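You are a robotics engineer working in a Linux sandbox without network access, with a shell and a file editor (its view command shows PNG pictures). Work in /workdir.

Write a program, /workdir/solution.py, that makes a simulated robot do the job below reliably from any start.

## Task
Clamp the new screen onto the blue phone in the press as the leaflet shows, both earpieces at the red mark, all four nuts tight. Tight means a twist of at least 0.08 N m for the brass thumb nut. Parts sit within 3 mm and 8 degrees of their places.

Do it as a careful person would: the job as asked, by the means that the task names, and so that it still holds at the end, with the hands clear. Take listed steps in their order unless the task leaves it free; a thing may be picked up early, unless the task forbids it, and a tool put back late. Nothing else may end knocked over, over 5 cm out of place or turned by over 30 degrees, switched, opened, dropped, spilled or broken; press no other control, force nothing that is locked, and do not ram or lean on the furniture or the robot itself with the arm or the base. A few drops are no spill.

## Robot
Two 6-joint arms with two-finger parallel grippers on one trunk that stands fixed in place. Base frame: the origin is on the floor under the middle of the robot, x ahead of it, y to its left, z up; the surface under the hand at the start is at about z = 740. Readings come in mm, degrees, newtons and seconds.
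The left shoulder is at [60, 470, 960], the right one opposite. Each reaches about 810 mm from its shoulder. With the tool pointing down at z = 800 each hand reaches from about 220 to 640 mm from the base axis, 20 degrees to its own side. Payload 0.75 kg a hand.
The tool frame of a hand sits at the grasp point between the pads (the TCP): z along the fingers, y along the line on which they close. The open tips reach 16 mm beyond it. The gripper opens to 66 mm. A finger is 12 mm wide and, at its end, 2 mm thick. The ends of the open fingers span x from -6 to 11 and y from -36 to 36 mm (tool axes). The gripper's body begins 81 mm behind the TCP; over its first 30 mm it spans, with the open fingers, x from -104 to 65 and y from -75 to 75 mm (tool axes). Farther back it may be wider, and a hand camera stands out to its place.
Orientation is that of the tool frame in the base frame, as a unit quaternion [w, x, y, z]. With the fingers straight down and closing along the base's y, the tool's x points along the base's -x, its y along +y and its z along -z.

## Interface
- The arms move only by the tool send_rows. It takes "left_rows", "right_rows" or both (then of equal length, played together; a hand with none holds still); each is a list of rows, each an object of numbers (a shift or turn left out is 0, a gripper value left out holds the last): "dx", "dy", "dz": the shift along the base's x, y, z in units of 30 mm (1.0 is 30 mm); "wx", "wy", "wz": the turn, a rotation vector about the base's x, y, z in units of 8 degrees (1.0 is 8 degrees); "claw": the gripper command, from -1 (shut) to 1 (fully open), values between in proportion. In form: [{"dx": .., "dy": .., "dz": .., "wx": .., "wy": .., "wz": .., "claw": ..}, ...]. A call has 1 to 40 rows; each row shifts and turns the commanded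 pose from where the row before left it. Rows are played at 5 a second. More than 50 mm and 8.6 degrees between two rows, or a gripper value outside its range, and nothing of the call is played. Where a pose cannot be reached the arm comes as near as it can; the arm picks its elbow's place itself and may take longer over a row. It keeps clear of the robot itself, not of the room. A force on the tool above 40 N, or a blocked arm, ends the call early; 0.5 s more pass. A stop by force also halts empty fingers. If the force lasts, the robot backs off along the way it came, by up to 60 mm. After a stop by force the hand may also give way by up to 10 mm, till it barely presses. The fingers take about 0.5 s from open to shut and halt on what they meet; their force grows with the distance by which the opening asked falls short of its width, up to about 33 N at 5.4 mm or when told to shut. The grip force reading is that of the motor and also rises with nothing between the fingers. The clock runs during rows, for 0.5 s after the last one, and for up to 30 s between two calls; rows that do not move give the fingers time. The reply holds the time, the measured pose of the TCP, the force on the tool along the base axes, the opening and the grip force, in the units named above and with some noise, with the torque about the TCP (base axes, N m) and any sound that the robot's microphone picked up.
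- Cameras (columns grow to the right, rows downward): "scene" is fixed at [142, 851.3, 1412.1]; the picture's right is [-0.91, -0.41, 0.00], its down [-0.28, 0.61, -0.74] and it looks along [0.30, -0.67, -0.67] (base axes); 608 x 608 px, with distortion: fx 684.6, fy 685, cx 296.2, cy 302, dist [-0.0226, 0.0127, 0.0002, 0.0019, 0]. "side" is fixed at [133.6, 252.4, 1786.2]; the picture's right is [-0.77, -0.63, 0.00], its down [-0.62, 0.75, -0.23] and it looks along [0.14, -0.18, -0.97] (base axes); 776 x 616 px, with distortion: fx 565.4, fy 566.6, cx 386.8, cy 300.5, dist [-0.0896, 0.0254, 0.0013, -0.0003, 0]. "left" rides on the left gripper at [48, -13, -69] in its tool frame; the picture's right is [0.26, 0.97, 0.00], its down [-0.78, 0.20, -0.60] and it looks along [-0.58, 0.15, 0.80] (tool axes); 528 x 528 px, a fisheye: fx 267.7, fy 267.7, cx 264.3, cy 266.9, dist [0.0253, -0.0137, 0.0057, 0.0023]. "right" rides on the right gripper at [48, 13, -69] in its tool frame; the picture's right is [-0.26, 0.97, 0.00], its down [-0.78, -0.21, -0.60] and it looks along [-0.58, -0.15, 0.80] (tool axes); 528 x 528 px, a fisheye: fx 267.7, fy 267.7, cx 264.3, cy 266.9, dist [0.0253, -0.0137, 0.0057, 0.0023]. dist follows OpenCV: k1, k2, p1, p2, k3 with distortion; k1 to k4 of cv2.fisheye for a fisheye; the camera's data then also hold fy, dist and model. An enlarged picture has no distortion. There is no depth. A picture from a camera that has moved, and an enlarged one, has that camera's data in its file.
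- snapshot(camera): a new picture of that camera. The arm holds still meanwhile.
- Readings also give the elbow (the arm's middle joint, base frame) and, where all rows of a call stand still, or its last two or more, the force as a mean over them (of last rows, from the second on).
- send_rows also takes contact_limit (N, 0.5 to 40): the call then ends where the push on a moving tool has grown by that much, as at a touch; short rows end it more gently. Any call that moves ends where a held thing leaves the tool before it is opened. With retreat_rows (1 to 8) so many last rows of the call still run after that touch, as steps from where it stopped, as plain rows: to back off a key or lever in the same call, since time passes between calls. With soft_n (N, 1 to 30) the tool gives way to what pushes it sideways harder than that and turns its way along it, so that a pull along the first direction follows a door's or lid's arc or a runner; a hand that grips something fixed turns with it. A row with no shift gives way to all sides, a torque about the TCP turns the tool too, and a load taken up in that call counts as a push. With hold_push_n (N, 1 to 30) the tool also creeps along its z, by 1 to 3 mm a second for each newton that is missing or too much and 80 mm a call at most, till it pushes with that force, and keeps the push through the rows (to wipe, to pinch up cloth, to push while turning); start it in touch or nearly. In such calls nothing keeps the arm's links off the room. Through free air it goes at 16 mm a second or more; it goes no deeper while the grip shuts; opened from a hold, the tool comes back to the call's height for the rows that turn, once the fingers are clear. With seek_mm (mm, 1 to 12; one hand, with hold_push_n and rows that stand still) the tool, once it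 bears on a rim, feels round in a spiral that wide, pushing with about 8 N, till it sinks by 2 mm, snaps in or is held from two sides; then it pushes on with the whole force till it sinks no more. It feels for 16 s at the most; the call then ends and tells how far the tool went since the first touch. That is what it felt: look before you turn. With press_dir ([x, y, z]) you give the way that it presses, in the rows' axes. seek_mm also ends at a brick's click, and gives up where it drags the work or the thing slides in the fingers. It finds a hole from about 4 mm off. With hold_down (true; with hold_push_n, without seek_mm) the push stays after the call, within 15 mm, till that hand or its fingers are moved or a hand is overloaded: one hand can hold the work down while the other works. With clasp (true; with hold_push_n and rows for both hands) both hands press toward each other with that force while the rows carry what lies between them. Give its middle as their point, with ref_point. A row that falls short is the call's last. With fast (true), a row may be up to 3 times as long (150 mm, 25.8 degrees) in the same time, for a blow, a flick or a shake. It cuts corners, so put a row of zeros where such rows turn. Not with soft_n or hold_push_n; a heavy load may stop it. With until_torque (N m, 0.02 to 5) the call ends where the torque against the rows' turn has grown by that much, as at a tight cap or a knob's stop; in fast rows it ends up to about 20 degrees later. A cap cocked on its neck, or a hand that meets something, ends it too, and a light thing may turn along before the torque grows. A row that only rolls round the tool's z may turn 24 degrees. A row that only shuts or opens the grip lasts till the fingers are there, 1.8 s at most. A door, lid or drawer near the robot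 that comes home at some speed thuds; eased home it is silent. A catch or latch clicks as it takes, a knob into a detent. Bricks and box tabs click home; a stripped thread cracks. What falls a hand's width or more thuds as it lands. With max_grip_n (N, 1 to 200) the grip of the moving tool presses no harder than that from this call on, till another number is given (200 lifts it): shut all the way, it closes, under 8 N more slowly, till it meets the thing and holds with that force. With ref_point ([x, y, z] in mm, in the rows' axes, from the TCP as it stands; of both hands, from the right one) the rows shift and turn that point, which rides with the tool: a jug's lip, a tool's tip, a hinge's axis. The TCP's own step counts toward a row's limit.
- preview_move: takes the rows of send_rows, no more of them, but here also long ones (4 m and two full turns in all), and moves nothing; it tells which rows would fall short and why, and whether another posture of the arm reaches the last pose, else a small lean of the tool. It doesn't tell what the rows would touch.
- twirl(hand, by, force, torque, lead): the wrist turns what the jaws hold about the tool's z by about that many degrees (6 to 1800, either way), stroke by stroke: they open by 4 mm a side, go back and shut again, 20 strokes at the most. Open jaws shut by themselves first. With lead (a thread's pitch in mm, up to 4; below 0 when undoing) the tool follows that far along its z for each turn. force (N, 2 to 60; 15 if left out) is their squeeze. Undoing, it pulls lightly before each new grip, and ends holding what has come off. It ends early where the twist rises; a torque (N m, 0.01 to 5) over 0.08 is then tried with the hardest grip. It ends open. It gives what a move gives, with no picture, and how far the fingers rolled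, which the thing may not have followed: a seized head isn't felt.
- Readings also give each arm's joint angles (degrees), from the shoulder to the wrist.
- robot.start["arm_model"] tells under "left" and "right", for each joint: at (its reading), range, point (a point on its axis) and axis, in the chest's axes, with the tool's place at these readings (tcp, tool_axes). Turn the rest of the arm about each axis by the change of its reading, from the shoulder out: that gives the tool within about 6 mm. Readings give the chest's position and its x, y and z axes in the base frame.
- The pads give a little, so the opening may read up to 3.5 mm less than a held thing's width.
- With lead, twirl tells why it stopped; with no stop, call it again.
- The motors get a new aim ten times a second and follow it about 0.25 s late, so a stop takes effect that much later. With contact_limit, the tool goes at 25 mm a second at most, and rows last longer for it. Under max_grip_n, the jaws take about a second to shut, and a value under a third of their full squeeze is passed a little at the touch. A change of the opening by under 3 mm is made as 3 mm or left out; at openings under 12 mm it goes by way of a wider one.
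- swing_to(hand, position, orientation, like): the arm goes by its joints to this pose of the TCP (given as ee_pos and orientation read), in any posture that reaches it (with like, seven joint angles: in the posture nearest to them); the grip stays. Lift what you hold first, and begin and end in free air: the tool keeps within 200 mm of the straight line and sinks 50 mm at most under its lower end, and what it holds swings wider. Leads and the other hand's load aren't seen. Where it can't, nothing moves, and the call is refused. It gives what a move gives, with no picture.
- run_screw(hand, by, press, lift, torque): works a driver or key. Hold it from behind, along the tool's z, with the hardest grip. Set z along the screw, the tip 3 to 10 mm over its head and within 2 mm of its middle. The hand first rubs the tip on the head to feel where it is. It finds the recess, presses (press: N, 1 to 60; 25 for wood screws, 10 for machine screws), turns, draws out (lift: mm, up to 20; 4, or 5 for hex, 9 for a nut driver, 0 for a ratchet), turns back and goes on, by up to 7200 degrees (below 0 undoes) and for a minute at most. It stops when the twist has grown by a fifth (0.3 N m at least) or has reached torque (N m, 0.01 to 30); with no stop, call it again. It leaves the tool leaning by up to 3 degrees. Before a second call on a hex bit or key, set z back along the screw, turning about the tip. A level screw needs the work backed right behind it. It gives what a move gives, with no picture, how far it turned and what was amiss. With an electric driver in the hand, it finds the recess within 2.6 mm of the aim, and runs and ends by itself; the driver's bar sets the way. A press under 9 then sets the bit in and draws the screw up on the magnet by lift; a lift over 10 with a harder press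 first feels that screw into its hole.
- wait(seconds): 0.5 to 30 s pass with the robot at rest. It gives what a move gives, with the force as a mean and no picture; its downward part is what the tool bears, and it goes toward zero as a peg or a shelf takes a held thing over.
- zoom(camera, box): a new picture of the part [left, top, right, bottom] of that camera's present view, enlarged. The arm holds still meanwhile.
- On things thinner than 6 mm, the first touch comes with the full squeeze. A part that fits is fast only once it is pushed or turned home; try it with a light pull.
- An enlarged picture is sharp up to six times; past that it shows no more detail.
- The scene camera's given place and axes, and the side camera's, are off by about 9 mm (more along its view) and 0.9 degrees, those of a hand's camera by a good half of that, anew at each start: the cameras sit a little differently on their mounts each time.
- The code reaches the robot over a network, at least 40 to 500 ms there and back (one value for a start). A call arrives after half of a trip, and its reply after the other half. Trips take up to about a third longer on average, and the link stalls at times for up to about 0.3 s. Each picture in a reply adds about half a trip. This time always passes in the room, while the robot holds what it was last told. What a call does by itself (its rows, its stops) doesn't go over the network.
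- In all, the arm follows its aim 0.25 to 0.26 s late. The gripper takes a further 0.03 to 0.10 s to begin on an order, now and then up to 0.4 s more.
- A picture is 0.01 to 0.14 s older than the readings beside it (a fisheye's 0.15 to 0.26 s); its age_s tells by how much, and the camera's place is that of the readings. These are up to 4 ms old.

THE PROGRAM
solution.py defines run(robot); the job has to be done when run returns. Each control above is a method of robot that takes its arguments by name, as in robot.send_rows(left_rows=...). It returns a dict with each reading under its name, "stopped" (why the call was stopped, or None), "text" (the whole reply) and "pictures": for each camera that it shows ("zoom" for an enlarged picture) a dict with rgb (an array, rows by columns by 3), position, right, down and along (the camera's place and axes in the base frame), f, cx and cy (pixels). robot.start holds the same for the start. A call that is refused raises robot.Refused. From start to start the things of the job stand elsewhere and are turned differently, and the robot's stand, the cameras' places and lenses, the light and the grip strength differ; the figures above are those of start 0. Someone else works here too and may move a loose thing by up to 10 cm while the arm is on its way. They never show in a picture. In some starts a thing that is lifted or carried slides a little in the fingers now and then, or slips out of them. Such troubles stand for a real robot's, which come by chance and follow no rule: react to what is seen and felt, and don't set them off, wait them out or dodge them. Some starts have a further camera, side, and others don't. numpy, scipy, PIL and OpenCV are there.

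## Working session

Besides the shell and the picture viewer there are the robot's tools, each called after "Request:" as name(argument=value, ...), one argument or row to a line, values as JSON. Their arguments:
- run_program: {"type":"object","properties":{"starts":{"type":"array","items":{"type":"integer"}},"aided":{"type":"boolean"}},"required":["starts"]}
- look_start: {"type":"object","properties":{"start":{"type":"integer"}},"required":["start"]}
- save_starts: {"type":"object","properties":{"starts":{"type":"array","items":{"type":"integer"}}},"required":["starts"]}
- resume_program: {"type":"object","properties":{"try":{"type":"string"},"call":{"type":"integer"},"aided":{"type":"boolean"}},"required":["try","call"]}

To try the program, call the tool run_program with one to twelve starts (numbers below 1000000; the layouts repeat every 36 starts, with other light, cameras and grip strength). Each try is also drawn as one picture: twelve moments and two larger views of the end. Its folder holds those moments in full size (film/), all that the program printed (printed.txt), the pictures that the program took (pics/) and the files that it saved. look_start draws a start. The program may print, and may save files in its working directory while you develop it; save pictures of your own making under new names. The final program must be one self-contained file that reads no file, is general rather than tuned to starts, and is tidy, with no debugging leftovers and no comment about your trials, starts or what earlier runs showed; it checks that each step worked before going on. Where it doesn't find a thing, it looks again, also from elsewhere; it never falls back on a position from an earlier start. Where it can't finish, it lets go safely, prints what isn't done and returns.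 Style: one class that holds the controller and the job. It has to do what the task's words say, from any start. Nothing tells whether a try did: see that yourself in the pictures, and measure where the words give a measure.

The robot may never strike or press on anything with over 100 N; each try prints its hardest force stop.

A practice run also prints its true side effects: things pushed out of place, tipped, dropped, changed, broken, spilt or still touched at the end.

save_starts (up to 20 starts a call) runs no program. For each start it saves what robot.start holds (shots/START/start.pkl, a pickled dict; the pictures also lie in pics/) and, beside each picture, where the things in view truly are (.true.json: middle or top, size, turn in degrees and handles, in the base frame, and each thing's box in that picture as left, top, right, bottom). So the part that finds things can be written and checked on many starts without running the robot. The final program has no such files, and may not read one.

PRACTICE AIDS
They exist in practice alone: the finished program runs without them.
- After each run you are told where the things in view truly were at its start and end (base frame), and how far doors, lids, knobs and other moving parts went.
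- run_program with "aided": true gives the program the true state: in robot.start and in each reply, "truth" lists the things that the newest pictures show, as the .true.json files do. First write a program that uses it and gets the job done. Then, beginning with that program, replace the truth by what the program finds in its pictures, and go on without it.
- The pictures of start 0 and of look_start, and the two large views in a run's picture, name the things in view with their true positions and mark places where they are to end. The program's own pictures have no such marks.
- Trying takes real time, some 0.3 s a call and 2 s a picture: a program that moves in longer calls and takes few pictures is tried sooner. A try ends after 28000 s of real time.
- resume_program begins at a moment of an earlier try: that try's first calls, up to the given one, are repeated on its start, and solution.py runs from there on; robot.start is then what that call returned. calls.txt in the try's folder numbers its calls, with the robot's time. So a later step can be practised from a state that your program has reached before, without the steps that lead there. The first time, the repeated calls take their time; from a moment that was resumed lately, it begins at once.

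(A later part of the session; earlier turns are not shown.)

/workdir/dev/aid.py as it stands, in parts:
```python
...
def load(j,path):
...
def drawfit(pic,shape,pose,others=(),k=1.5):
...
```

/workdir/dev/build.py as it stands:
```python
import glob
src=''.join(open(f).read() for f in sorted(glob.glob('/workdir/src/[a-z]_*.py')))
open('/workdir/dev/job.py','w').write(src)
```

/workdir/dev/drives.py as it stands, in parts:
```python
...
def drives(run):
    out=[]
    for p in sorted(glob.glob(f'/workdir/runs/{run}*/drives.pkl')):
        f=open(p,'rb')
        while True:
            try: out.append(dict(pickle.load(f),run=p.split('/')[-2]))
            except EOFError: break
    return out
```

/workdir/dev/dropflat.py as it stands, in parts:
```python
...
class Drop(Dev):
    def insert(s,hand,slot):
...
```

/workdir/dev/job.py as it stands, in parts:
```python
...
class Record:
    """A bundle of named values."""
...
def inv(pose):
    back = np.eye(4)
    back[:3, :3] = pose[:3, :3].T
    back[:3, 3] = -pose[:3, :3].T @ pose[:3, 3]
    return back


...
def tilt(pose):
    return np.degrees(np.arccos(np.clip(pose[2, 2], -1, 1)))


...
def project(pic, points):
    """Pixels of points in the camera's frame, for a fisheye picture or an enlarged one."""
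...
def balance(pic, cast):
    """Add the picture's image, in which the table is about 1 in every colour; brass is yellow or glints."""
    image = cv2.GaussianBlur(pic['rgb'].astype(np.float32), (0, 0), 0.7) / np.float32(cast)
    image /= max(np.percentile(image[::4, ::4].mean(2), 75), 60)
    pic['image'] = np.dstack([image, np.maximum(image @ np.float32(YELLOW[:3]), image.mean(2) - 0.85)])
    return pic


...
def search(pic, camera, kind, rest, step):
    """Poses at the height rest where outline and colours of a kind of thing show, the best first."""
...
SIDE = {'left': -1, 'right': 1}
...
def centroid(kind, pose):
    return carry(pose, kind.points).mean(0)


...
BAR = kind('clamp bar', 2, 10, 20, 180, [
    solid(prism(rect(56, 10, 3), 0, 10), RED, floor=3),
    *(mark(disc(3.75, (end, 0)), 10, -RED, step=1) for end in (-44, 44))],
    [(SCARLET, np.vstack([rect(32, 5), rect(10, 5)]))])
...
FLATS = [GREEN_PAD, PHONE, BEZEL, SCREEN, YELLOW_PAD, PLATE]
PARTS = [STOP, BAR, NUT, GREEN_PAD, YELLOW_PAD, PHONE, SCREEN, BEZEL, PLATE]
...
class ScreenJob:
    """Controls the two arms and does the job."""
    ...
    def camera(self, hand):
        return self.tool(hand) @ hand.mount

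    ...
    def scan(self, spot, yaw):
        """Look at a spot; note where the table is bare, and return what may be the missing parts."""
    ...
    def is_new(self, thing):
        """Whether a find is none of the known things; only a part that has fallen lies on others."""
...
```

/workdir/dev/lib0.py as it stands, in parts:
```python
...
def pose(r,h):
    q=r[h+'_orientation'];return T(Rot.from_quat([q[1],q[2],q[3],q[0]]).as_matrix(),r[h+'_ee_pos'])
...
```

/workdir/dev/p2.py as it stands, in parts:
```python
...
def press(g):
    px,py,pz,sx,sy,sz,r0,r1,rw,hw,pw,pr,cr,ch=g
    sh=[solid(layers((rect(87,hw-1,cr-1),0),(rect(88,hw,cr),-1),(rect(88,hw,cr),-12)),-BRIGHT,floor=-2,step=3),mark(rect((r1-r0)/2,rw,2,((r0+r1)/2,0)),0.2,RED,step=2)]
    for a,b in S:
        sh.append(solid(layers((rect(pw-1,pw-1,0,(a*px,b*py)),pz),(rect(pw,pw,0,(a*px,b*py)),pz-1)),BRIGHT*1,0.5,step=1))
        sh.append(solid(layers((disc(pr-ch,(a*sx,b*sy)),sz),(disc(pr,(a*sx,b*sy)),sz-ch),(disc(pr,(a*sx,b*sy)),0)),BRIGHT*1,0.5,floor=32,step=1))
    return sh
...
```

```bash
cd /workdir; cat dev/aid.py; cat dev/dropflat.py; cat dev/mk.sh; cat dev/map.py | head -40; ls runs/056_start115 | head -80
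```

```text
"""Development helpers: truth seeds, state pickles."""
import pickle,time,os
from job import *
import job,resource
resource.setrlimit(resource.RLIMIT_DATA,(2200<<20,2200<<20))
np.set_printoptions(precision=2,suppress=True,linewidth=220)
KINDS={'screen press':PRESS,'orange corner stop':STOP,'green rubber pad':GREEN_PAD,'open blue phone':PHONE,'white screen bezel':BEZEL,'new phone screen':SCREEN,'yellow rubber pad':YELLOW_PAD,'pressure plate':PLATE,'red clamp bar':BAR,'brass thumb nut':NUT}
def true_things(tr):
    tr=tr['things'] if isinstance(tr,dict) else tr;out=[]
    for t in tr:
        k=KINDS.get(t['name'])
        if k is None: continue
        x,y,_=t['centre'];z=t['foot_top_z'][0]
        if k is PRESS: P=level(x,y,752,t['yaw']+90)
        elif k is STOP: P=level(x,y,z,t['yaw']+180)@shift(-7,-7)
        elif k in (BAR,NUT): P=level(x,y,z,t['yaw'])
        else: P=level(x,y,752.5 if abs(z-752.5)<1 else z,t['yaw']+90)
        out.append(Record(kind=k,pose=P,slot=None))
    return out
ALL=[PRESS,STOP,BAR,NUT]+FLATS
class P(pickle.Pickler):
    def persistent_id(s,o):
        for i,k in enumerate(ALL):
            if o is k: return i
class U(pickle.Unpickler):
    def persistent_load(s,i): return ALL[i]
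    def find_class(s,m,n): return Record if n in('SimpleNamespace','Record') else super().find_class(m,n)
def save(j,name):
    d={k:v for k,v in j.__dict__.items() if k not in('robot',) and not callable(v)}
    P(open(name+'.pkl','wb')).dump(d);print('SAVED',name,'t',j.now['time_s'],'call',j.calls)
def load(j,path):
    d=U(open(path,'rb')).load()
    if 'time_s' in j.now: assert abs(j.now['time_s']-d['now']['time_s'])<1.0,('wrong call',j.now['time_s'],d['now']['time_s'])
    j.__dict__.update(d)
    for t in j.trays: t.kind=TRAY
    for h in j.hands:
        if not hasattr(h,'friction'): h.friction=FRICTION.copy();h.slack=np.zeros(6)
    for t in j.things:
        if not hasattr(t,'slot'): t.slot=inv(j.press.pose)@t.pose if t.seated else None
def xyz(P): return np.r_[P[:3,3],twist(P)[3:]]
def drawfit(pic,shape,pose,others=(),k=1.5):
    im=cv2.resize(np.ascontiguousarray(pic['rgb'][:,:,::-1]),None,fx=k,fy=k,interpolation=cv2.INTER_CUBIC)
    rim=outline(shape,pose,others)
    if len(rim.points)<2: return im
    miss,rows,scale,strength,seen=find_edges(pic,rim,pose,0.6)
    for p,m,s,sc in zip(project(pic,carry(pose,rim.points)),miss,strength,scale):
        q=(p+0.5)*k-0.5
        if 0<=q[0]<im.shape[1] and 0<=q[1]<im.shape[0]:
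            cv2.circle(im,(int(q[0]*16),int(q[1]*16)),18,(0,255,0) if s>0.3 and abs(m)<max(0.9,0.5*sc) else (255,0,255),-1,cv2.LINE_AA,4)
    return im
import inspect
class Dev(ScreenJob):
    n=0;goal=None;verbose=True
    def __init__(self,robot):
        self.calls=0;me=self
        class Proxy:
            start=robot.start;Refused=robot.Refused
            def __getattr__(s,name):
                def f(**k):
                    me.calls+=1;return getattr(robot,name)(**k)
                return f
        super().__init__(Proxy())
    def keep(self,tag):
        self.state_no=getattr(self,'state_no',0)+1;save(self,f'c{self.calls}')
    def make(self,m):
        self.keep('');g=m.way[1];aside=m.step.__name__=='lay_aside'
        print(f"== t{self.now['time_s']:.0f}",m.thing.kind.name,m.way[0].side[0].upper(),'tilt%.0f'%tilt(m.thing.pose),g.style or 'NUDGE','cost %.0f'%m.cost,'from',xyz(m.thing.pose)[[0,1,2,5]].round(),*(('to',xyz(m.goal)[[0,1,5]].round()) if aside else ('slot',xyz(m.goal)[[0,1,2,5]].round())))
        super().make(m)
    def tighten(self,hand,nut,grip):
        self.keep('');print(f"== t{self.now['time_s']:.0f} tighten",hand.side,xyz(nut.slot)[:3]);super().tighten(hand,nut,grip)
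    def tug(self,*a):
        self.keep('');super().tug(*a)
    def knurl(self,hand,nut):
        a=super().knurl(hand,nut)
        if self.rolled: self.steps_log.append(f'{self.rolled[1]*100:.0f}/{(self.angle-a)%10:.1f}')
        self.angle=a;return a
    def roll(self,hand,angle,*a,**k):
        r=super().roll(hand,angle,*a,**k);self.rolled=(angle,r-getattr(self,'fric',0));return r
    def wrench(self,hand,nut,f):
        self.steps_log=[];self.rolled=None;self.fric=f
        try: r=super().wrench(hand,nut,f)
        finally: print('   steps',' '.join(self.steps_log))
        print(f"   wrench {r} friction {f:.2f} wound {self.wound(hand):.0f}",self.opening(hand));return r
    def spin(self,hand,nut):
        super().spin(hand,nut);print(f"   spin {nut.slot[2,3]:.1f} wound {self.wound(hand):.0f} seen z {nut.pose[2,3]-PRESS_TOP:.1f}",self.opening(hand))
    def find_parts(self,last_seen=None):
        super().find_parts(last_seen)
        if last_seen is not None: print('   found',self.things[-1].kind.name,xyz(self.things[-1].pose).round(1),round(self.things[-1].merit,2))
    def resume(self,path,call=None):
        load(self,path)
        if call: self.calls=call
        steps=ScreenJob.steps(self)
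        self.steps=lambda: ([('shift',lambda:self.shift_press([self.press],self.awkwardness))] if all(t.slot is None for t in self.things) else [])+steps[1:]
    def measure(self,hand,pic,shape,guess,spread,others=(),span=3):
        seen=super().measure(hand,pic,shape,guess,spread,others,span);pics=[pic]
        tag=inspect.stack(0)[1].function
        if tag in('scan','<listcomp>','sight_press','knurl','inspect'): return seen
        if tag=='<genexpr>':
            if spread[0]>5 : return seen
            tag='aim_at'
        camera=self.camera(hand);name=([k.name for k in ALL if k.shape is shape or getattr(k,'whole',0) is shape]+['?'])[0]
        others=[([solid(layers(*finger(self.opening(hand),s))) for s in(-1,1)],inv(hand.mount))]+[(t.kind.shape,inv(camera)@t.pose) for t in others]
        Dev.n+=1;os.makedirs('fits',exist_ok=True)
        im=drawfit(pics[0],shape,seen.pose,others)
        cv2.putText(im,f'{Dev.n} {tag} {name} {seen.share:.2f} t{self.now["time_s"]:.0f}',(5,22),0,0.7,(0,255,255),2)
        cv2.imwrite(f'fits/{Dev.n:03d}.jpg',im,[cv2.IMWRITE_JPEG_QUALITY,85])
        print(f'  [{Dev.n}] t{self.now["time_s"]:.0f} {tag} {name[:6]} {seen.share:.2f}/{seen.hits:.0f}',twist(inv(guess)@seen.place).round(1))
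        return seen
    def snap(self,hand,tag,points=None):
        Dev.n+=1;os.makedirs('fits',exist_ok=True)
        pic=self.look(hand) if points is None else self.close_up(hand,points)
        im=cv2.resize(np.ascontiguousarray(pic['rgb'][:,:,::-1]),None,fx=1.5,fy=1.5,interpolation=cv2.INTER_CUBIC)
        cv2.putText(im,f'{Dev.n} {tag}',(5,22),0,0.7,(0,255,255),2);cv2.imwrite(f'fits/{Dev.n:03d}.jpg',im)
    def aim_at(self,hand,slot):
        Dev.goal=super().aim_at(hand,slot);return Dev.goal
    def let_go(self,hand):
        Dev.goal=None;super().let_go(hand)
    def shut_jaws(self,hand,f):
        super().shut_jaws(hand,f);print('   shut',self.opening(hand),self.now[hand.side+'_finger_force'])
    def pull(self,hand,path):
        print(f"== t{self.now['time_s']:.0f} pull",hand.side,xyz(path[0])[[0,1,5]],'->',xyz(path[-1])[[0,1,5]]);t=self.tool(hand)
        self.pull_log=[]
        try: super().pull(hand,path)
        finally: print('   forces',*[','.join(map(str,f)) for f in self.pull_log])
        print('   pulled',gap(t,self.tool(hand)).round(1),self.opening(hand),f"t{self.now['time_s']:.0f}")
    def inspect(self,thing,yaw):
        before=Record(kind=thing.kind,pose=thing.pose,merit=thing.merit,eye=thing.eye,slot=None);self.zoomed=None
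        super().inspect(thing,yaw)
        hand=self.hands[int(before.pose[1,3]<0)];Dev.n+=1
        print(f'  [{Dev.n}] t{self.now["time_s"]:.0f} inspect {before.merit:.2f}',xyz(before.pose)[:3].round(),f'-> {thing.merit:.2f}',xyz(thing.pose)[:3].round(),f'tilt {tilt(thing.pose):.0f}')
        if self.zoomed is not None:
            os.makedirs('fits',exist_ok=True);im=drawfit(self.zoomed,thing.kind.whole,inv(self.camera(hand))@thing.pose)
            cv2.putText(im,f'{Dev.n} inspect {thing.merit:.2f} tilt {tilt(thing.pose):.0f}',(5,22),0,0.7,(0,255,255),2);cv2.imwrite(f'fits/{Dev.n:03d}.jpg',im)
            self.before=before;self.zoomed={k:v for k,v in self.zoomed.items() if k!='image'};P(open(f'i{Dev.n:03d}.pkl','wb')).dump({k:v for k,v in self.__dict__.items() if k!='robot' and not callable(v)})
        self.zoomed=None
    def close_up(self,*a,**k):
        pic=super().close_up(*a,**k)
        if inspect.stack(0)[1].function=='inspect': self.zoomed=pic
        return pic
    def go(self,hand,*a,**k):
        super().go(hand,*a,**k)
        if inspect.stack(0)[1].function=='pull': self.pull_log.append(np.round(self.now[hand.side+'_force']).astype(int).tolist())
    def sight_press(self,hand,error=3.0):
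        r=super().sight_press(hand,error)
        if self.things: print('   sight',r,xyz(self.press.pose)[[0,1,5]])
        return r
def traced(name):
    def f(self,hand,*a,**k):
        r=getattr(ScreenJob,name)(self,hand,*a,**k)
        if Dev.goal is not None and hand.held and Dev.verbose: print(f'     {name:7s}',twist(inv(Dev.goal)@self.held_at(hand)).round(1),np.round(self.now[hand.side+'_force']))
        return r
    return f
for name in('steer','settle','lower','wiggle'): setattr(Dev,name,traced(name))
def logged_drive(self,hand,waypoints,speed,*a,**k):
    before=self.joints(hand)-hand.offsets;prev=(waypoints[-2]-hand.offsets if len(waypoints)>1 else before);old=hand.aim.copy()
    r=ScreenJob.drive(self,hand,waypoints,speed,*a,**k)
    st=[f.function for f in inspect.stack(0)[1:5]]
    with open('drives.pkl','ab') as f: pickle.dump(dict(t=self.now['time_s'],side=hand.side,before=before,prev=prev,goal=waypoints[-1]-hand.offsets,old=old,aim=hand.aim.copy(),after=self.joints(hand)-hand.offsets,slack=hand.slack.copy(),friction=hand.friction.copy(),who=st,held=hand.held and hand.held.kind.name,speed=speed),f)
    return r
Dev.drive=logged_drive
import sys; sys.path.insert(0,'/workdir/dev')
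from aid import *
class Drop(Dev):
    def insert(s,hand,slot):
        kind=hand.held.kind
        if kind in FLATS+[BAR] and s.drops[kind.name]<(2 if kind in(GREEN_PAD,PHONE,BAR) else 1):
            s.drops[kind.name]+=1;r=s.rng;goal=s.press.pose@slot;here=s.held_at(hand)
            for _ in range(100):
                if r.random()<0.6 and kind is not BAR:
                    side=r.choice([-1,1]);how='dip'
                    P=s.press.pose@shift(r.normal(0,1),-side*r.uniform(4,10),r.uniform(36,50))@turn(x=-side*r.uniform(0,12))@rotation(slot)
                else:
                    a=r.uniform(0.35,1);how='route %.2f'%a
                    P=level(*((1-a)*here[:2,3]+a*goal[:2,3]),PRESS_TOP+r.uniform(72,85),heading(goal)+(1-a)*wrap(heading(here)-heading(goal)))
                tool=P@inv(hand.hold)
                if s.reaches(hand,tool,2): break
            if how=='dip': s.travel(hand,shift(z=25)@tool);s.go(hand,tool,speed=8)
            else: s.travel(hand,tool)
            s.set_jaws(hand,WIDEST);print(f"== t{s.now['time_s']:.0f} DROP",kind.name,how,xyz(inv(s.press.pose)@P).round());s.play(hand,[{}]*3);raise Trouble('dropped '+kind.name+' '+how)
        super().insert(hand,slot)
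    def steps(s): return super().steps()[:9]
def run(robot):
    j=Drop(robot);j.rng=np.random.default_rng(int(abs(robot.start['left_ee_pos'][0])*10));j.drops=Counter()
    try: j.work()
    except Exception:
        import traceback;traceback.print_exc(file=sys.stdout)
    print('END t',j.now['time_s'],'calls',j.calls,'cpu',round(time.process_time()))
    print('\n'*3000)
#!/bin/bash
# mk.sh [RUNDIR STATE [CALL]]
cd /workdir; python3 dev/build.py
if [ -n "$1" ]; then sed "s|#RESUME|j.resume('/workdir/runs/$1/$2.pkl',${3:-None})|" dev/full.py > solution.py; else cp dev/full.py solution.py; fi
import sys;sys.path.insert(0,'/workdir/dev')
from aid import *
COL={'press':(60,60,60),'corner stop':(0,140,255),'clamp bar':(0,0,200),'thumb nut':(0,200,220),'green pad':(0,160,0),'phone':(220,100,0),'bezel':(255,255,255),'screen':(0,0,0),'yellow pad':(0,230,255),'pressure plate':(190,190,190),'tray':(140,170,190)}
def draw(j,title='',extra=()):
    k=0.6;im=np.zeros((int(800*k),int(1200*k),3),np.uint8)
    t=j.table();im[:]=cv2.resize(np.where(t[::-1,::-1,None],(150,150,150),(90,70,70)).astype(np.uint8),im.shape[1::-1],interpolation=0)
    px=lambda p:np.int32(np.c_[600-p[:,1],800-p[:,0]]*k*16)
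    for s in SHOULDER.values(): cv2.circle(im,tuple(int(v) for v in px(s[None])[0]),int(570*k*16),(255,0,255),1,cv2.LINE_AA,4)
    for t in [*j.trays,j.press,*j.things]:
        for b in t.kind.shape:
            if b.opaque: cv2.fillConvexPoly(im,cv2.convexHull(px(carry(t.pose,b.points))),COL[t.kind.name],cv2.LINE_AA,4)
        if t.kind in(PHONE,SCREEN,PRESS): cv2.circle(im,tuple(int(v) for v in px(carry(t.pose,[[54+24*(t.kind is PRESS),0,0]]))[0]),50,(0,0,255),-1,cv2.LINE_AA,4)
    for kind,pose in extra: cv2.polylines(im,[cv2.convexHull(px(carry(pose,kind.shape[0].points)))],True,(0,255,0),1,cv2.LINE_AA,4)
    cv2.putText(im,title,(5,20),0,0.6,(255,255,255),2);return im
def offline(path):
    j=ScreenJob(Record(start={}));load(j,path);return j
if __name__=='__main__':
    cv2.imwrite('/tmp/a.png',np.hstack([draw(offline('/workdir/runs/'+p),p) for p in sys.argv[1:]]))
c119.pkl
c147.pkl
c179.pkl
c207.pkl
c230.pkl
c264.pkl
c292.pkl
c330.pkl
c394.pkl
c410.pkl
c76.pkl
c94.pkl
calls.txt
drives.pkl
film
film.png
fits
pics
printed.txt
solution.py
```

```bash
cd /workdir; cat dev/pics.py; ls runs/056_start4/pics | tail -5; cat runs/056_start4/pics/$(ls runs/056_start4/pics | grep json | tail -1); tail -25 runs/056_start4/calls.txt | cut -c1-150; tail -22 runs/056_start4/printed.txt | grep -v '^$' | cut -c1-200; grep -v '^$' runs/056_start4/printed.txt | tail -12 | cut -c1-200
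```

```text
import sys,glob,cv2,numpy as np
run=f'/workdir/runs/{sys.argv[1]}';t0,t1=map(float,sys.argv[2:4]);step=int(sys.argv[4]) if len(sys.argv)>4 else 1
F=[];P=iter(sorted((f for f in glob.glob(run+'/pics/*.png') if '/000_' not in f),key=lambda f:int(f.split('/')[-1].split('_')[0])))
for l in open(run+'/calls.txt'):
    w=l.split()
    if len(w)>3 and w[3] in('zoom','snapshot'):
        f=next(P)
        if t0<=float(w[1])<=t1: F.append((f,w[1]))
F=F[::-1][::step][::-1];n=len(F);cols=min(n,3) if n<=6 else 4 if n<=12 else 6;size=min(528,1500//cols)
ims=[cv2.putText(cv2.resize(cv2.imread(f),(size,size),interpolation=cv2.INTER_AREA),t,(5,20),0,0.6,(0,255,255),2) for f,t in F]
while len(ims)%cols: ims.append(np.zeros_like(ims[0]))
cv2.imwrite('/tmp/a.png',np.vstack([np.hstack(ims[i:i+cols]) for i in range(0,len(ims),cols)]))
370_left.png
388_left.json
388_left.png
391_left.json
391_left.png
{"position": [484.4, 379.3, 1015.4], "right": [-0.337, 0.9396, -0.0603], "down": [0.7486, 0.3062, 0.5881], "along": [0.571, 0.1531, -0.8066], "f": 267.7, "cx": 264.3, "cy": 266.9, "fy": 267.7, "dist": [0.0253, -0.0137, 0.0057, 0.0023], "model": "fisheye", "age_s": 0.161}324 588.7 s send_rows
325 591.0 s send_rows
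326 591.2 s snapshot
327 592.2 s swing_to
328 595.3 s send_rows
329 596.6 s send_rows
330 597.8 s send_rows
331 598.9 s send_rows
332 599.8 s swing_to
333 603.1 s send_rows
334 605.0 s send_rows
335 606.0 s send_rows
336 607.1 s send_rows
337 609.0 s send_rows
338 610.1 s send_rows
339 612.1 s send_rows
340 613.2 s send_rows
341 614.1 s swing_to
342 617.8 s send_rows
343 618.0 s snapshot
344 619.8 s swing_to
345 623.5 s send_rows
346 623.7 s snapshot
347 628.5 s swing_to
348 631.2 s send_rows
  [30] t574 locate corner 1.00/155 [-0.1 -0.3 -0.5 -0.   0.   0.7]
SAVED c317 t 574.3 call 317
== t574 green pad L tilt0 (-6.5, 180, 0, 0) cost 26 from [506. 375. 752. 168.] slot [  0.   0.   3. 180.]
  [31] t584 locate green  1.00/174 [-0.6  0.3 -0.5  0.1 -0.1  0. ]
   shut 57.4 12.2
  [32] t591 check_hold green  1.00/139 [ 0.2 -0.7 -0.2  0.2 -0.   0.1]
== t597 DROP green pad route 0.40 [   7.  231.   77.   -0.   -0. -178.]
dropped green pad route 0.40; looking again
   sight True [389.99  10.91 -16.06]
   found green pad [464.1 219.7 741.    4.3   8.  164.5] 0.64
Stopped because there is no way to get the green pad into the press. Not done: fitting the green pad, fitting the phone, fitting the bezel, fitting the screen, fitting the yellow pad, fitting the pres
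END t 631.2 calls 348 cpu 53
```

```bash
cd /workdir; cat > dev/after.py <<'E'
import sys,glob,cv2,numpy as np,re
# picture number k after the last DROP of each run
ims=[]
for a in sys.argv[1:]:
    r,k=a.split(':');run=f'/workdir/runs/{r}';txt=open(run+'/printed.txt').read()
    t0=float(re.findall(r'== t(\d+) DROP',txt)[-1])
    P=iter(sorted((f for f in glob.glob(run+'/pics/*.png') if '/000_' not in f),key=lambda f:int(f.split('/')[-1].split('_')[0])));F=[]
    for l in open(run+'/calls.txt'):
        w=l.split()
        if len(w)>3 and w[3] in('zoom','snapshot'):
            f=next(P)
            if float(w[1])>t0: F.append(f)
    im=cv2.imread(F[int(k)])[60:420,84:444];ims.append(cv2.putText(im.copy(),a[4:],(5,20),0,0.6,(0,255,255),2))
while len(ims)%4: ims.append(np.zeros_like(ims[0]))
cv2.imwrite('/tmp/a.png',np.vstack([np.hstack(ims[i:i+4]) for i in range(0,len(ims),4)]))
E
python3 dev/after.py 056_start4:-1 056_start13:1 056_start37:-1 056_start46:-1 056_start47:-1 056_start53:1 056_start115:1 056_start120:-1
```

```text
(no output)
```

View /tmp/a.png

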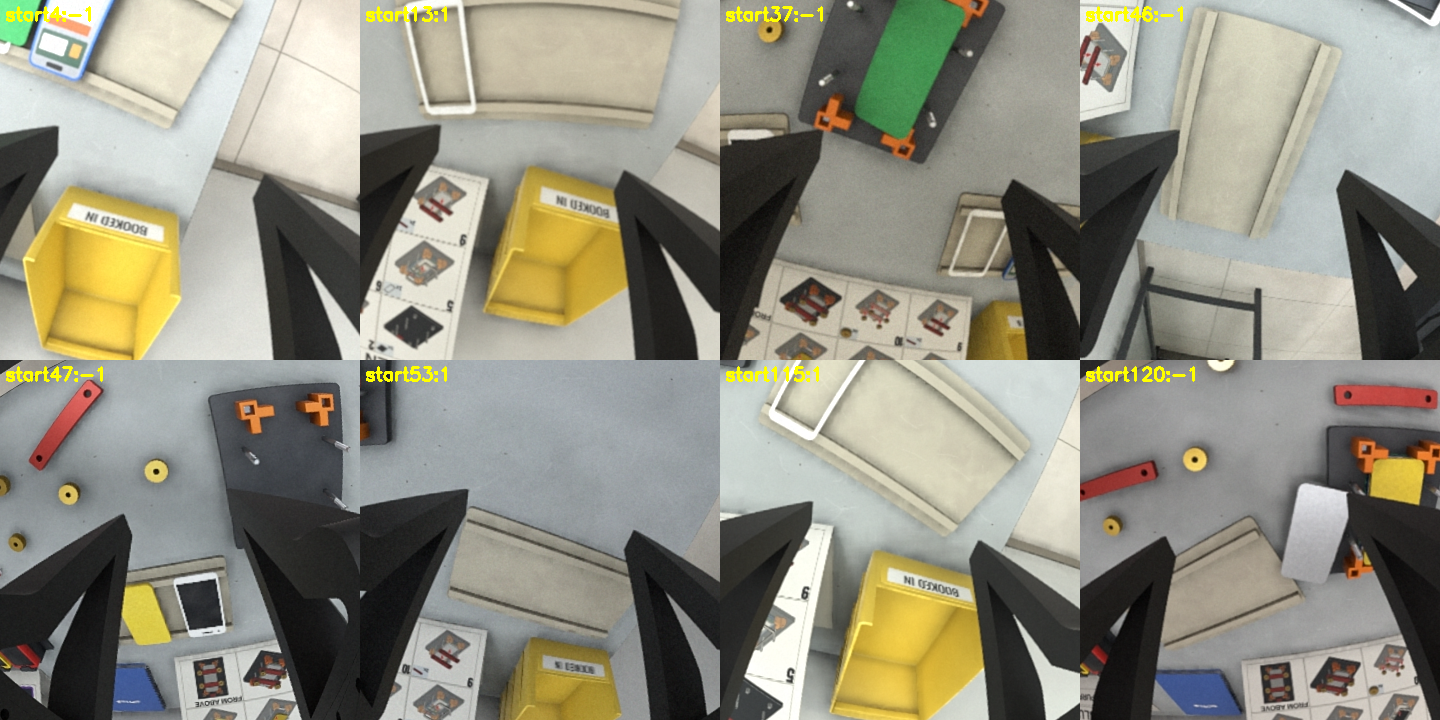

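```bash
cd /workdir; ls runs | sed 's/_.*//' | uniq -c | tail -22 | tr '\n' ' '; echo; for f in runs/04[4-9]_*/printed.txt runs/05[0-5]_*/printed.txt; do grep -B0 -A4 -E 'looking again' $f | grep -E 'looking again|found' | grep -E -A1 'leaves|left the|slipped|lost|no longer|out of' | cut -c1-150 | sed "s|^|$(echo $f | cut -d/ -f2) |"; done | grep -E 'found (green|phone|bezel|screen|yellow|pressure|clamp)' ; grep -h 'looking again' runs/05[145]_*/printed.txt | sed 's/[0-9.]\+/N/g' | cut -c1-110| sort | uniq -c | sort -rn
```

```text
      1 035       1 036       1 037       1 038       1 039       1 040       1 041       1 042       1 043       1 044       2 045       1 046       1 047       1 048      12 049       1 050      12 051       6 052       6 053      12 054      12 055       8 056 
049_start5    found phone [608.6 252.1 755.3  -0.4   0.6   4.5] 0.92
049_start6    found screen [ 432.5 -262.4  740.    -0.    -0.  -119.4] 0.6
051_start42    found bezel [423.1  18.8 771.9 -12.8  -1.9 164.8] 0.86
051_start45    found screen [533.8 -91.1 751.1  -0.2  -0.   -9.4] 0.98
051_start45    found clamp bar [ 331.5 -280.9  740.     0.     0.     5.7] 0.99
051_start52    found clamp bar [414.5  80.4 785.8   8.1  -5.8 122.4] 0.92
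052_start10    found clamp bar [ 261.9 -113.4  740.     0.     0.    83.1] 1.0
054_start83    found phone [521.1 275.2 754.    0.2   0.3   0.2] 0.92
054_start86    found screen [ 464.5 -314.3  740.     0.     0.   127.1] 0.98
055_start115    found green pad [407.   -0.3 768.    2.7  42.3 166.7] 0.95
055_start117    found clamp bar [ 325.9 -236.5  747.1    9.5   -8.9  170.6] 0.79
     26 the thumb nut is not where it was; looking again
     14 the left arm was stopped: stopped in row N (left hand): the held thing left the tool; the commanded pose is no
     13 the left arm was stopped: stopped in row N (left hand): the force on the tool passed its limit at N N (the rea
     10 the right arm was stopped: stopped in row N (right hand): the held thing left the tool; the commanded pose is 
      9 the press is not where it was; looking again
      6 the fingers have missed the thumb nut; looking again
      5 the clamp bar is not where it was; looking again
      5 a thumb nut is not to be found; looking again
      4 the right arm was stopped: stopped in row N (right hand): the force on the tool passed its limit at N N (the r
      4 the corner stop is not where it was; looking again
      3 the thumb nut is not in its place; looking again
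      2 the screen is not where it was; looking again
      2 the right arm does not reach; looking again
      2 the pressure plate is not where it was; looking again
      1 the yellow pad does not go between the stops; looking again
      1 the thumb nut does not go on; looking again
      1 the screen is not in its place; looking again
      1 the screen does not go between the stops; looking again
      1 the pressure plate does not go between the stops; looking again
      1 the phone is not where it was; looking again
      1 the nut is not on its post; looking again
      1 the left camera does not find the press; looking again
      1 the green pad is not where it was; looking again
      1 the corner stop has slipped; looking again
```

```bash
cd /workdir; cat > dev/scans.py <<'E'
"""Offline: rebuild the pictures taken after each DROP, with the state before it."""
import sys;sys.path.insert(0,'/workdir/dev')
from aid import *
import glob,re,json
def cases(run):
    run='/workdir/runs/'+run;txt=open(run+'/printed.txt').read().splitlines()
    D=[];f=open(run+'/drives.pkl','rb')
    while True:
        try: D.append(pickle.load(f))
        except EOFError: break
    P=iter(sorted((f for f in glob.glob(run+'/pics/*.png') if '/000_' not in f),key=lambda f:int(f.split('/')[-1].split('_')[0])));F=[]
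    for l in open(run+'/calls.txt'):
        w=l.split()
        if len(w)>3 and w[3] in('zoom','snapshot'): F.append((float(w[1]),next(P),w[3]))
    saves=[(float(l.split()[3]),l.split()[1]) for l in txt if l.startswith('SAVED')]
    for i,l in enumerate(txt):
        if 'looking again' in l:
            k=max(n for n in range(i) if txt[n].startswith('SAVED'));t0=max(float(m) for n in range(k,i) for m in re.findall(r' t(\d+) ',txt[n]))
            name=re.search(r'== t\d+ (.*?) [LR] tilt',txt[k+1])
            if not name: continue
            kind=[k for k in PARTS if k.name==name[1]][0]
            if kind not in FLATS+[BAR]: continue
            t1=min([t for t,_ in saves if t>t0+1]+[1e9]);pics=[]
            for t,f,what in F:
                d=[d for d in D if d['t']<=t+0.05][-1]
                if t0<t<=t1 and what=='snapshot' and 'view' in d['who']: pics.append((f,d['side'],d['after'],d['who']))
            yield Record(state=run+'/'+txt[k].split()[1]+'.pkl',kind=kind,t=t0,pics=pics,name=run.split('/')[-1][4:]+f' t{t0:.0f}')
def job_for(case,n):
    j=ScreenJob(Record(start={}));load(j,case.state)
    loose=[t for t in j.things if t.kind is case.kind and t.slot is None][:1];j.things=[t for t in j.things if t not in loose]
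    f,side,joints,who=case.pics[n];hand=j.hands[side=='right']
    pic=json.load(open(f[:-3]+'json'));pic['rgb']=cv2.imread(f)[:,:,::-1].copy();balance(pic,hand.cast)
    j.joints=lambda h:joints+h.offsets;j.opening=lambda h:66.0;j.call_on=lambda h:None;j.view=lambda *a,**k:True;j.look=lambda h:pic
    return j,hand,pic
if __name__=='__main__':
    ims=[]
    for run in sys.argv[1:]:
        for c in cases(run):
            best=None
            for n in range(min(len(c.pics),4)):
                j,hand,pic=job_for(c,n);t=time.process_time()
                found=[t for t in j.scan((0,-SIDE[hand.side]),0) if j.is_new(t)];b=max(found,key=lambda t:t.merit,default=None)
                print(c.name,c.kind.name,n,'%.1fs'%(time.process_time()-t),b and (round(float(b.merit),2),centroid(c.kind,b.pose).round(),round(float(tilt(b.pose)))))
                if n==0 or b and (best[0] is None or b.merit>best[0].merit): best=b,j,hand,pic
            b,j,hand,pic=best;pose=inv(j.camera(hand))@(b.pose if b else j.press.pose)
            im=drawfit(pic,c.kind.shape,pose,k=1.5) if b else cv2.resize(pic['rgb'][:,:,::-1].copy(),None,fx=1.5,fy=1.5)
            u=project(pic,pose[:3,3])*1.5;im=cv2.getRectSubPix(im,(250,250),tuple(map(float,u)))
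            ims.append(cv2.putText(im,c.name[5:]+(' %.2f'%b.merit if b else ' none'),(3,16),0,0.5,(0,255,255),2))
    while len(ims)%6: ims.append(np.zeros_like(ims[0]))
    cv2.imwrite('/tmp/a.png',np.vstack([np.hstack(ims[i:i+6]) for i in range(0,len(ims),6)]))
E
python3 dev/build.py; time python3 dev/scans.py $(ls runs | grep 056_) > /tmp/scans0.txt; grep -v None /tmp/scans0.txt | cut -c6- | awk '{printf "%s | ", $0} NR%2==0{print ""}' | head -50
```

```text
115 t699 green pad 0 0.6s (0.94, array([408.,   4., 768.]), 26) | 115 t865 phone 0 1.0s (0.79, array([411.,  12., 765.]), 2) | 
115 t865 phone 0 1.0s (0.79, array([411.,  12., 765.]), 2) | 120 t508 green pad 0 0.5s (0.99, array([396.,  13., 766.]), 10) | 
120 t669 green pad 0 0.5s (0.99, array([396.,  13., 766.]), 10) | 120 t755 green pad 0 0.5s (0.95, array([398.,  18., 767.]), 25) | 
120 t755 green pad 1 0.5s (0.43, array([401.,  18., 751.]), 1) | 120 t755 green pad 3 0.5s (0.52, array([410.,   3., 747.]), 26) | 
120 t966 phone 0 0.9s (0.82, array([399.,  12., 764.]), 1) | 120 t1213 bezel 0 0.7s (0.81, array([399.,  18., 772.]), 13) | 
120 t1213 bezel 1 0.6s (0.21, array([453.,  46., 744.]), 10) | 120 t1213 bezel 2 0.6s (0.39, array([372.,  64., 758.]), 6) | 
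120 t1213 bezel 3 0.6s (0.23, array([691., 126., 742.]), 0) | 120 t1444 screen 0 1.0s (0.94, array([423.,  14., 774.]), 14) | 
120 t1444 screen 1 0.9s (0.24, array([459., -44., 757.]), 9) | 120 t1444 screen 2 0.9s (0.14, array([466.,  -0., 774.]), 16) | 
120 t1444 screen 3 0.9s (0.16, array([341., -39., 781.]), 9) | 120 t1674 yellow pad 0 0.5s (0.99, array([ 442., -117.,  750.]), 1) | 
120 t1806 pressure plate 0 0.5s (0.77, array([417., -75., 749.]), 1) | 120 t1806 pressure plate 1 0.4s (0.31, array([ 402., -546.,  746.]), 0) | 
120 t1806 pressure plate 2 0.5s (0.28, array([ 672., -134.,  746.]), 0) | 120 t1806 pressure plate 3 0.5s (0.32, array([ 401., -554.,  746.]), 0) | 
13 t745 green pad 0 0.5s (0.89, array([410.,  10., 771.]), 32) | 13 t860 green pad 0 0.5s (0.89, array([408.,  -1., 768.]), 29) | 
13 t914 green pad 0 0.6s (0.91, array([408.,  -2., 768.]), 30) | 13 t950 green pad 0 0.6s (0.94, array([407.,   7., 768.]), 26) | 
13 t1057 phone 0 1.0s (0.67, array([410.,  -8., 773.]), 21) | 13 t1057 phone 0 1.0s (0.67, array([410.,  -8., 773.]), 21) | 
37 t759 green pad 0 0.5s (0.68, array([379.,  38., 746.]), 20) | 37 t881 green pad 0 0.6s (0.9, array([366.,  39., 768.]), 26) | 
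37 t881 green pad 1 0.6s (0.75, array([378.,  38., 750.]), 21) | 4 t597 green pad 0 0.5s (0.49, array([470., 241., 743.]), 5) | 
4 t597 green pad 1 0.5s (0.64, array([464., 220., 742.]), 6) | 46 t568 green pad 0 0.5s (0.71, array([468., 215., 743.]), 5) | 
46 t606 green pad 0 0.5s (0.71, array([468., 216., 743.]), 4) | 46 t643 green pad 0 0.6s (0.8, array([389.,  15., 758.]), 20) | 
46 t788 phone 0 1.1s (0.81, array([384.,   2., 765.]), 1) | 46 t914 bezel 0 0.8s (0.96, array([410.,  52., 761.]), 11) | 
46 t914 bezel 1 0.7s (0.1, array([666., 206., 742.]), 0) | 46 t914 bezel 2 0.7s (0.69, array([406.,  50., 751.]), 11) | 
47 t251 clamp bar 0 1.4s (0.93, array([302., 203., 744.]), 5) | 47 t556 green pad 0 0.6s (0.62, array([459., 219., 747.]), 34) | 
47 t556 green pad 1 0.5s (0.08, array([454., 211., 756.]), 1) | 47 t556 green pad 3 0.5s (0.35, array([471., 195., 741.]), 15) | 
53 t733 green pad 0 0.6s (0.81, array([404., 110., 756.]), 19) | 53 t872 phone 0 1.0s (0.64, array([511., 247., 747.]), 4) | 
53 t946 phone 0 1.1s (0.82, array([399., 100., 764.]), 1) | 53 t1070 bezel 0 0.7s (0.78, array([397.,  94., 772.]), 12) | 
53 t1070 bezel 1 0.7s (0.16, array([797., 306., 742.]), 0) | 53 t1070 bezel 2 0.7s (0.21, array([609., 298., 744.]), 1) | 
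53 t1070 bezel 3 0.7s (0.18, array([608., 299., 744.]), 3) | 53 t1190 bezel 0 0.7s (0.7, array([398.,  87., 773.]), 15) | 
53 t1326 screen 0 1.2s (0.92, array([421., 102., 767.]), 0) | 53 t1326 screen 2 1.1s (0.95, array([419., 102., 765.]), 1) | 
53 t1584 yellow pad 0 0.6s (0.98, array([396., 105., 776.]), 10) | 53 t1630 yellow pad 0 0.6s (0.97, array([396., 105., 776.]), 9) | 
53 t1786 pressure plate 0 0.6s (0.99, array([396.,  92., 780.]), 5) | 53 t1886 clamp bar 0 1.3s (0.3, array([420., 121., 745.]), 2) | 
53 t1886 clamp bar 3 1.2s (0.17, array([411., 104., 759.]), 6) | 53 t1886 clamp bar 0 1.3s (0.3, array([420., 121., 745.]), 2) | 
53 t1886 clamp bar 3 1.1s (0.17, array([411., 104., 759.]), 6) | 
real	1m26.400s
user	1m24.646s
sys	0m1.018s
```

View /tmp/a.png

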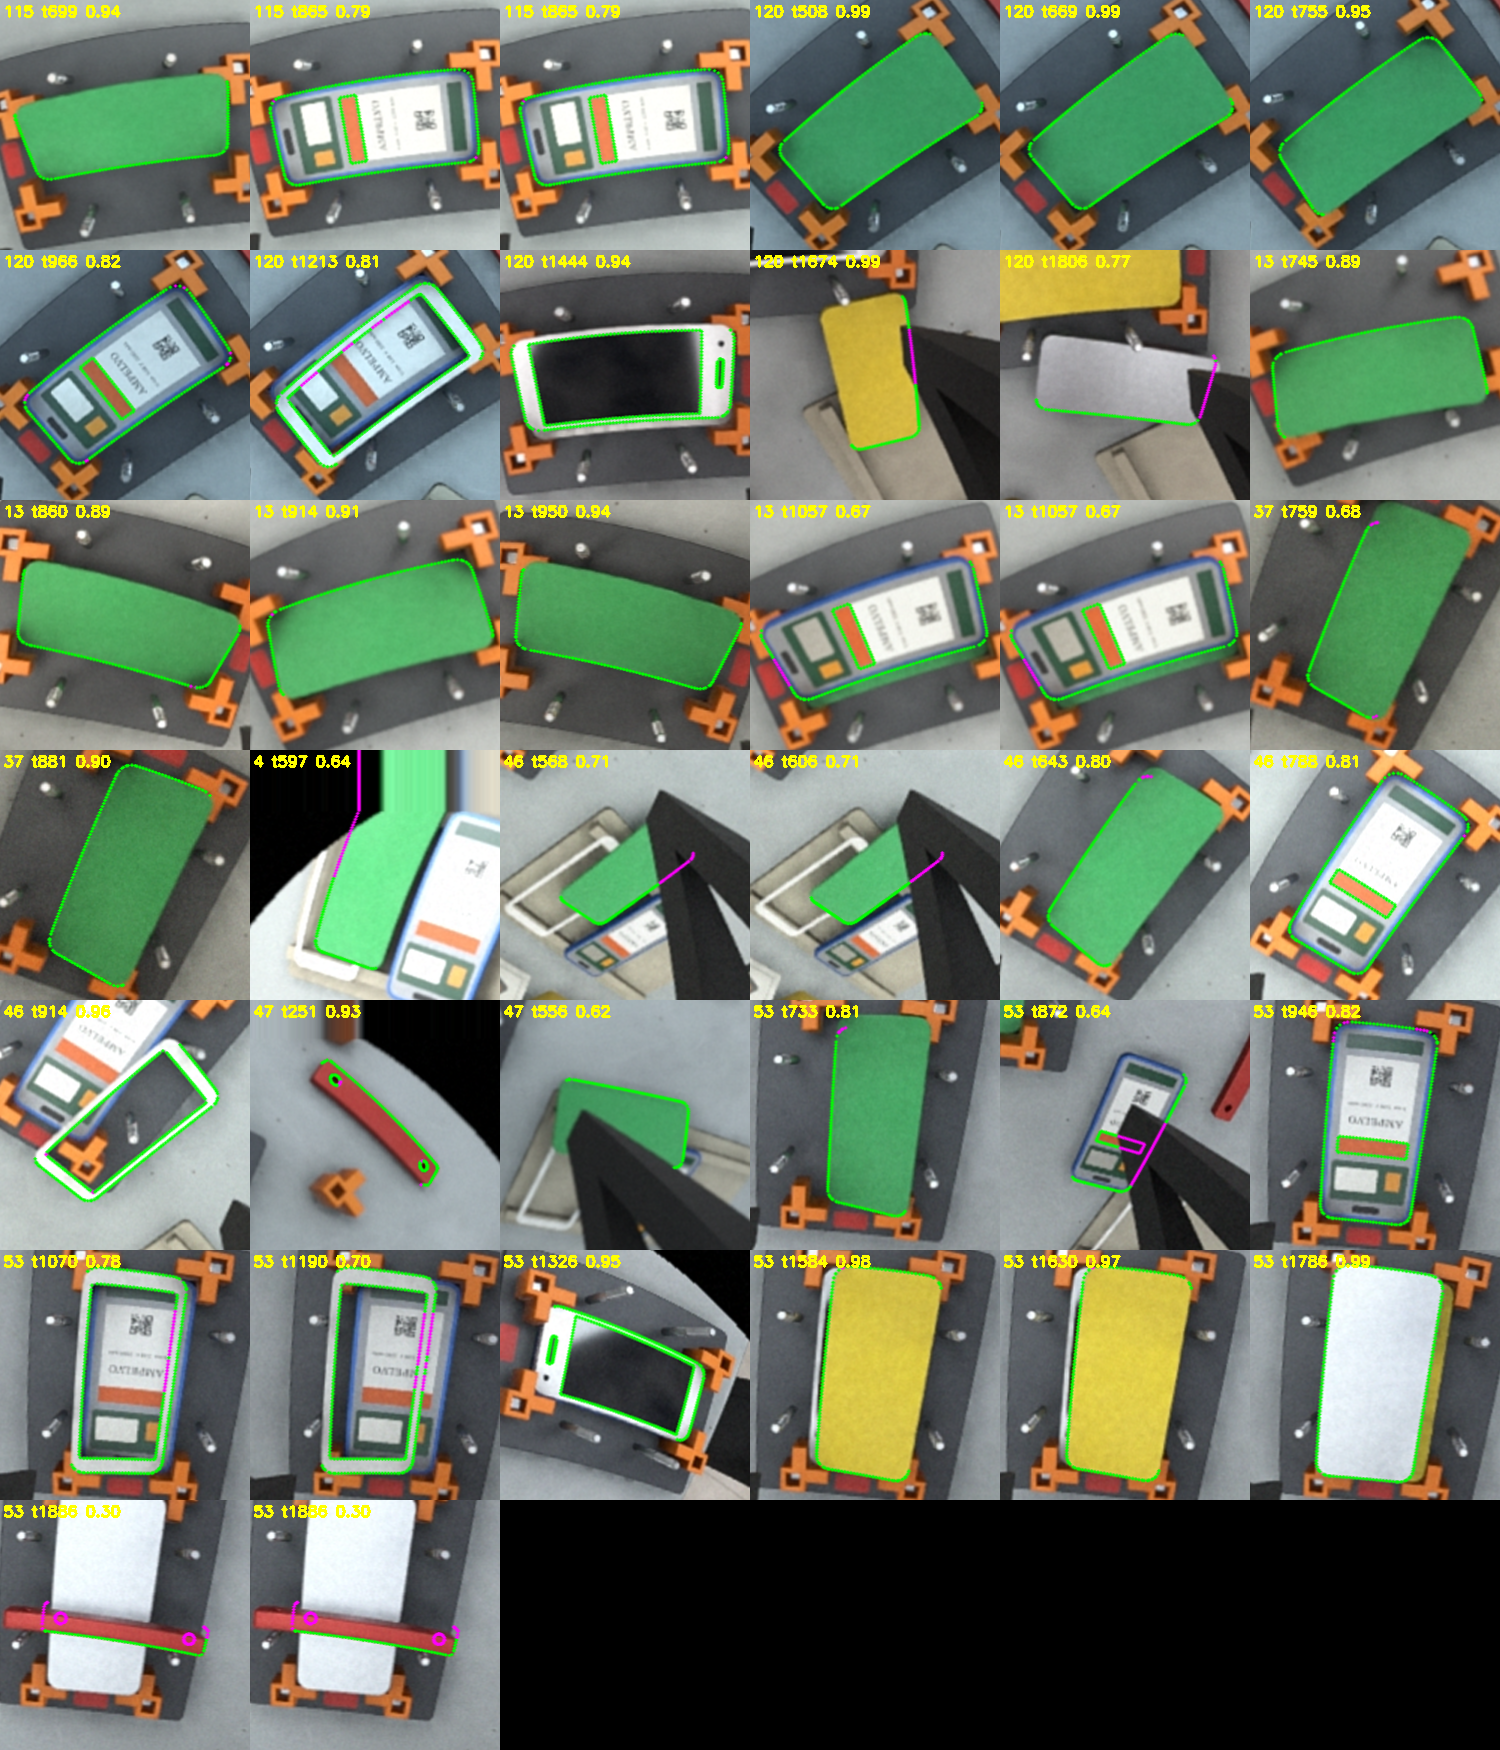

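```bash
cd /workdir; grep -v '^$' runs/056_start13/printed.txt | sed -n '/DROP green/,/DROP phone/p' | grep -v SAVED | cut -c1-160; for s in 115 46 53 120; do echo "## $s"; grep -v '^$' runs/056_start$s/printed.txt | sed -n '/DROP green/,/phone L/p' | grep -E '^==|found|looking' | cut -c1-150; done
```

```text
== t745 DROP green pad route 0.95 [  9.  14.  83.   0.   0. 172.]
dropped green pad route 0.95; looking again
   sight True [406.59  -0.56   3.18]
   found green pad [408.9  10.4 770.   -1.3 -42.7 170.1] 0.88
== t832 green pad R tilt28 NUDGE cost 17 from [409.  10. 770. 170.] slot [  0.   0.   3. 180.]
  [36] t845 locate green  1.00/115 [-1.6 -0.3 -0.4 -4.9  0.2  0.2]
  [37] t853 aim_at press 0.42/89 [ 1.3  0.6  0.9 -0.2  0.3 -0.3]
  [38] t860 locate green  0.72/107 [-1.3 -2.4  4.5 -0.3 -0.1 -3.2]
the green pad is not in its place; looking again
   sight True [406.88  -0.14   3.18]
   found green pad [407.3  -0.1 766.9  27.5  -0.8   0.1] 0.81
== t886 green pad L tilt28 NUDGE cost 18 from [407.  -0. 767.   0.] slot [0. 0. 3. 0.]
  [39] t899 locate green  0.99/102 [ 1.1 -0.1 -0.  -0.   0.5 -0.3]
  [40] t906 aim_at press 0.51/95 [ 2.   0.2  0.1 -0.1  0.3 -0.4]
  [41] t914 locate green  0.00/0 [ 0.  0.  0. -0. -0. -0.]
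the green pad is not in its place; looking again
   sight True [406.96  -0.31   3.17]
   found green pad [408.1   0.3 767.3  27.3  -0.   -0.3] 0.89
== t939 green pad R tilt27 (-6.5, 0, 0, 0) cost 37 from [408.   0. 767.  -0.] slot [  0.   0.   3. 180.]
  [42] t950 locate green  0.97/97 [ 0.3 -0.1 -0.8 -0.2 -0.2  0. ]
   shut 44.9 12.1
the fingers have missed the green pad; looking again
   sight True [407.02  -0.21   3.17]
   found green pad [406.4   7.8 766.8  25.    0.9   0.8] 0.95
== t989 green pad R tilt25 NUDGE cost 77 from [406.   8. 767.   1.] slot [0. 0. 3. 0.]
  [43] t1007 locate green  1.00/117 [ 0.   0.1 -0.2  0.4  0.4 -0.1]
  [44] t1013 aim_at press 0.44/96 [-0.3 -1.   0.2  1.5  0.1  0. ]
  [45] t1023 locate green  0.98/141 [ 0.1  0.9 -2.8  0.1 -0.1 -0. ]
== t1023 phone L tilt0 (-1.5, 180, 0, 0) cost 43 from [600. 219. 752.  15.] slot [0. 0. 3. 0.]
  [46] t1041 locate phone 1.00/174 [ 0.5  0.8  1.8 -0.   0.   0.3]
   shut 57.3 22.9
  [47] t1048 check_hold phone 1.00/152 [ 0.   0.5 -0.1  0.3  0.   0. ]
== t1057 DROP phone dip [ 2. -9. 43. -8. -0.  0.]
## 115
== t699 DROP green pad dip [-0. -9. 41. -3.  0. -0.]
dropped green pad dip; looking again
   found green pad [406.1   5.1 762.2   4.1  40.5 168.5] 0.72
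== t800 green pad L tilt27 NUDGE cost 15 from [406.   5. 762. 169.] slot [  0.   0.   3. 180.]
== t836 phone L tilt0 (-1.5, 0, 0, 0) cost 26 from [537. 233. 752. -21.] slot [0. 0. 3. 0.]
## 46
== t568 DROP green pad route 0.43 [109. 187.  74.   0.   0.  -7.]
dropped green pad route 0.43; looking again
   found green pad [459.8 194.8 740.4  -2.    0.9   1.8] 0.71
== t595 green pad L tilt2 (0, 0, 0, 0) cost 167 from [460. 195. 740.   2.] to [375. 195.  90.]
the green pad is not where it was; looking again
   found green pad [457.5 203.7 754.2   0.3   0.1   2.6] 1.0
== t620 green pad L tilt0 (0, 0, 0, 0) cost 76 from [458. 204. 754.   3.] slot [0. 0. 3. 0.]
== t643 DROP green pad route 0.98 [ 3.  4. 85.  0.  0. -0.]
dropped green pad route 0.98; looking again
   found green pad [380.8  13.  766.1  27.8   3.4   9.9] 0.95
== t727 green pad L tilt28 NUDGE cost 15 from [381.  13. 766.  10.] slot [0. 0. 3. 0.]
== t758 phone L tilt0 (-1.5, 0, 0, 0) cost 26 from [511. 271. 752.  -2.] slot [0. 0. 3. 0.]
## 53
== t733 DROP green pad dip [-1.  6. 47.  9.  0. -0.]
dropped green pad dip; looking again
   found green pad [395.7 108.5 766.2  25.9   1.2   9.5] 0.91
== t822 green pad L tilt26 NUDGE cost 15 from [396. 108. 766.   9.] slot [0. 0. 3. 0.]
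== t846 phone L tilt0 (-1.5, 0, 0, 0) cost 26 from [622. 395. 752.  -7.] slot [0. 0. 3. 0.]
## 120
== t508 DROP green pad dip [  0.  -6.  43.  -0.   5. 180.]
dropped green pad dip; looking again
   found green pad [401.9  28.8 748.7   6.1  10.5 165.5] 0.96
== t654 green pad L tilt8 (-6.5, 180, 0, 0) cost 51 from [402.  29. 749. 165.] slot [0. 0. 3. 0.]
the green pad is not where it was; looking again
   found green pad [396.1  13.4 764.6  15.2  -1.4 170.8] 0.99
== t684 green pad L tilt10 (-6.5, 180, -7, 0) cost 123 from [396.  13. 765. 171.] to [330. 150.   0.]
== t729 green pad L tilt0 (0, 180, 0, 0) cost 59 from [330. 150. 740.   0.] slot [0. 0. 3. 0.]
== t755 DROP green pad dip [-1.  4. 50.  6.  0.  0.]
dropped green pad dip; looking again
   found green pad [394.6  14.2 774.    4.5 -32.6 170.5] 0.82
== t900 green pad L tilt22 NUDGE cost 15 from [395.  14. 774. 171.] slot [  0.   0.   3. 180.]
== t938 phone L tilt0 (-1.5, 0, 0, 0) cost 26 from [478. 247. 752.  10.] slot [0. 0. 3. 0.]
```

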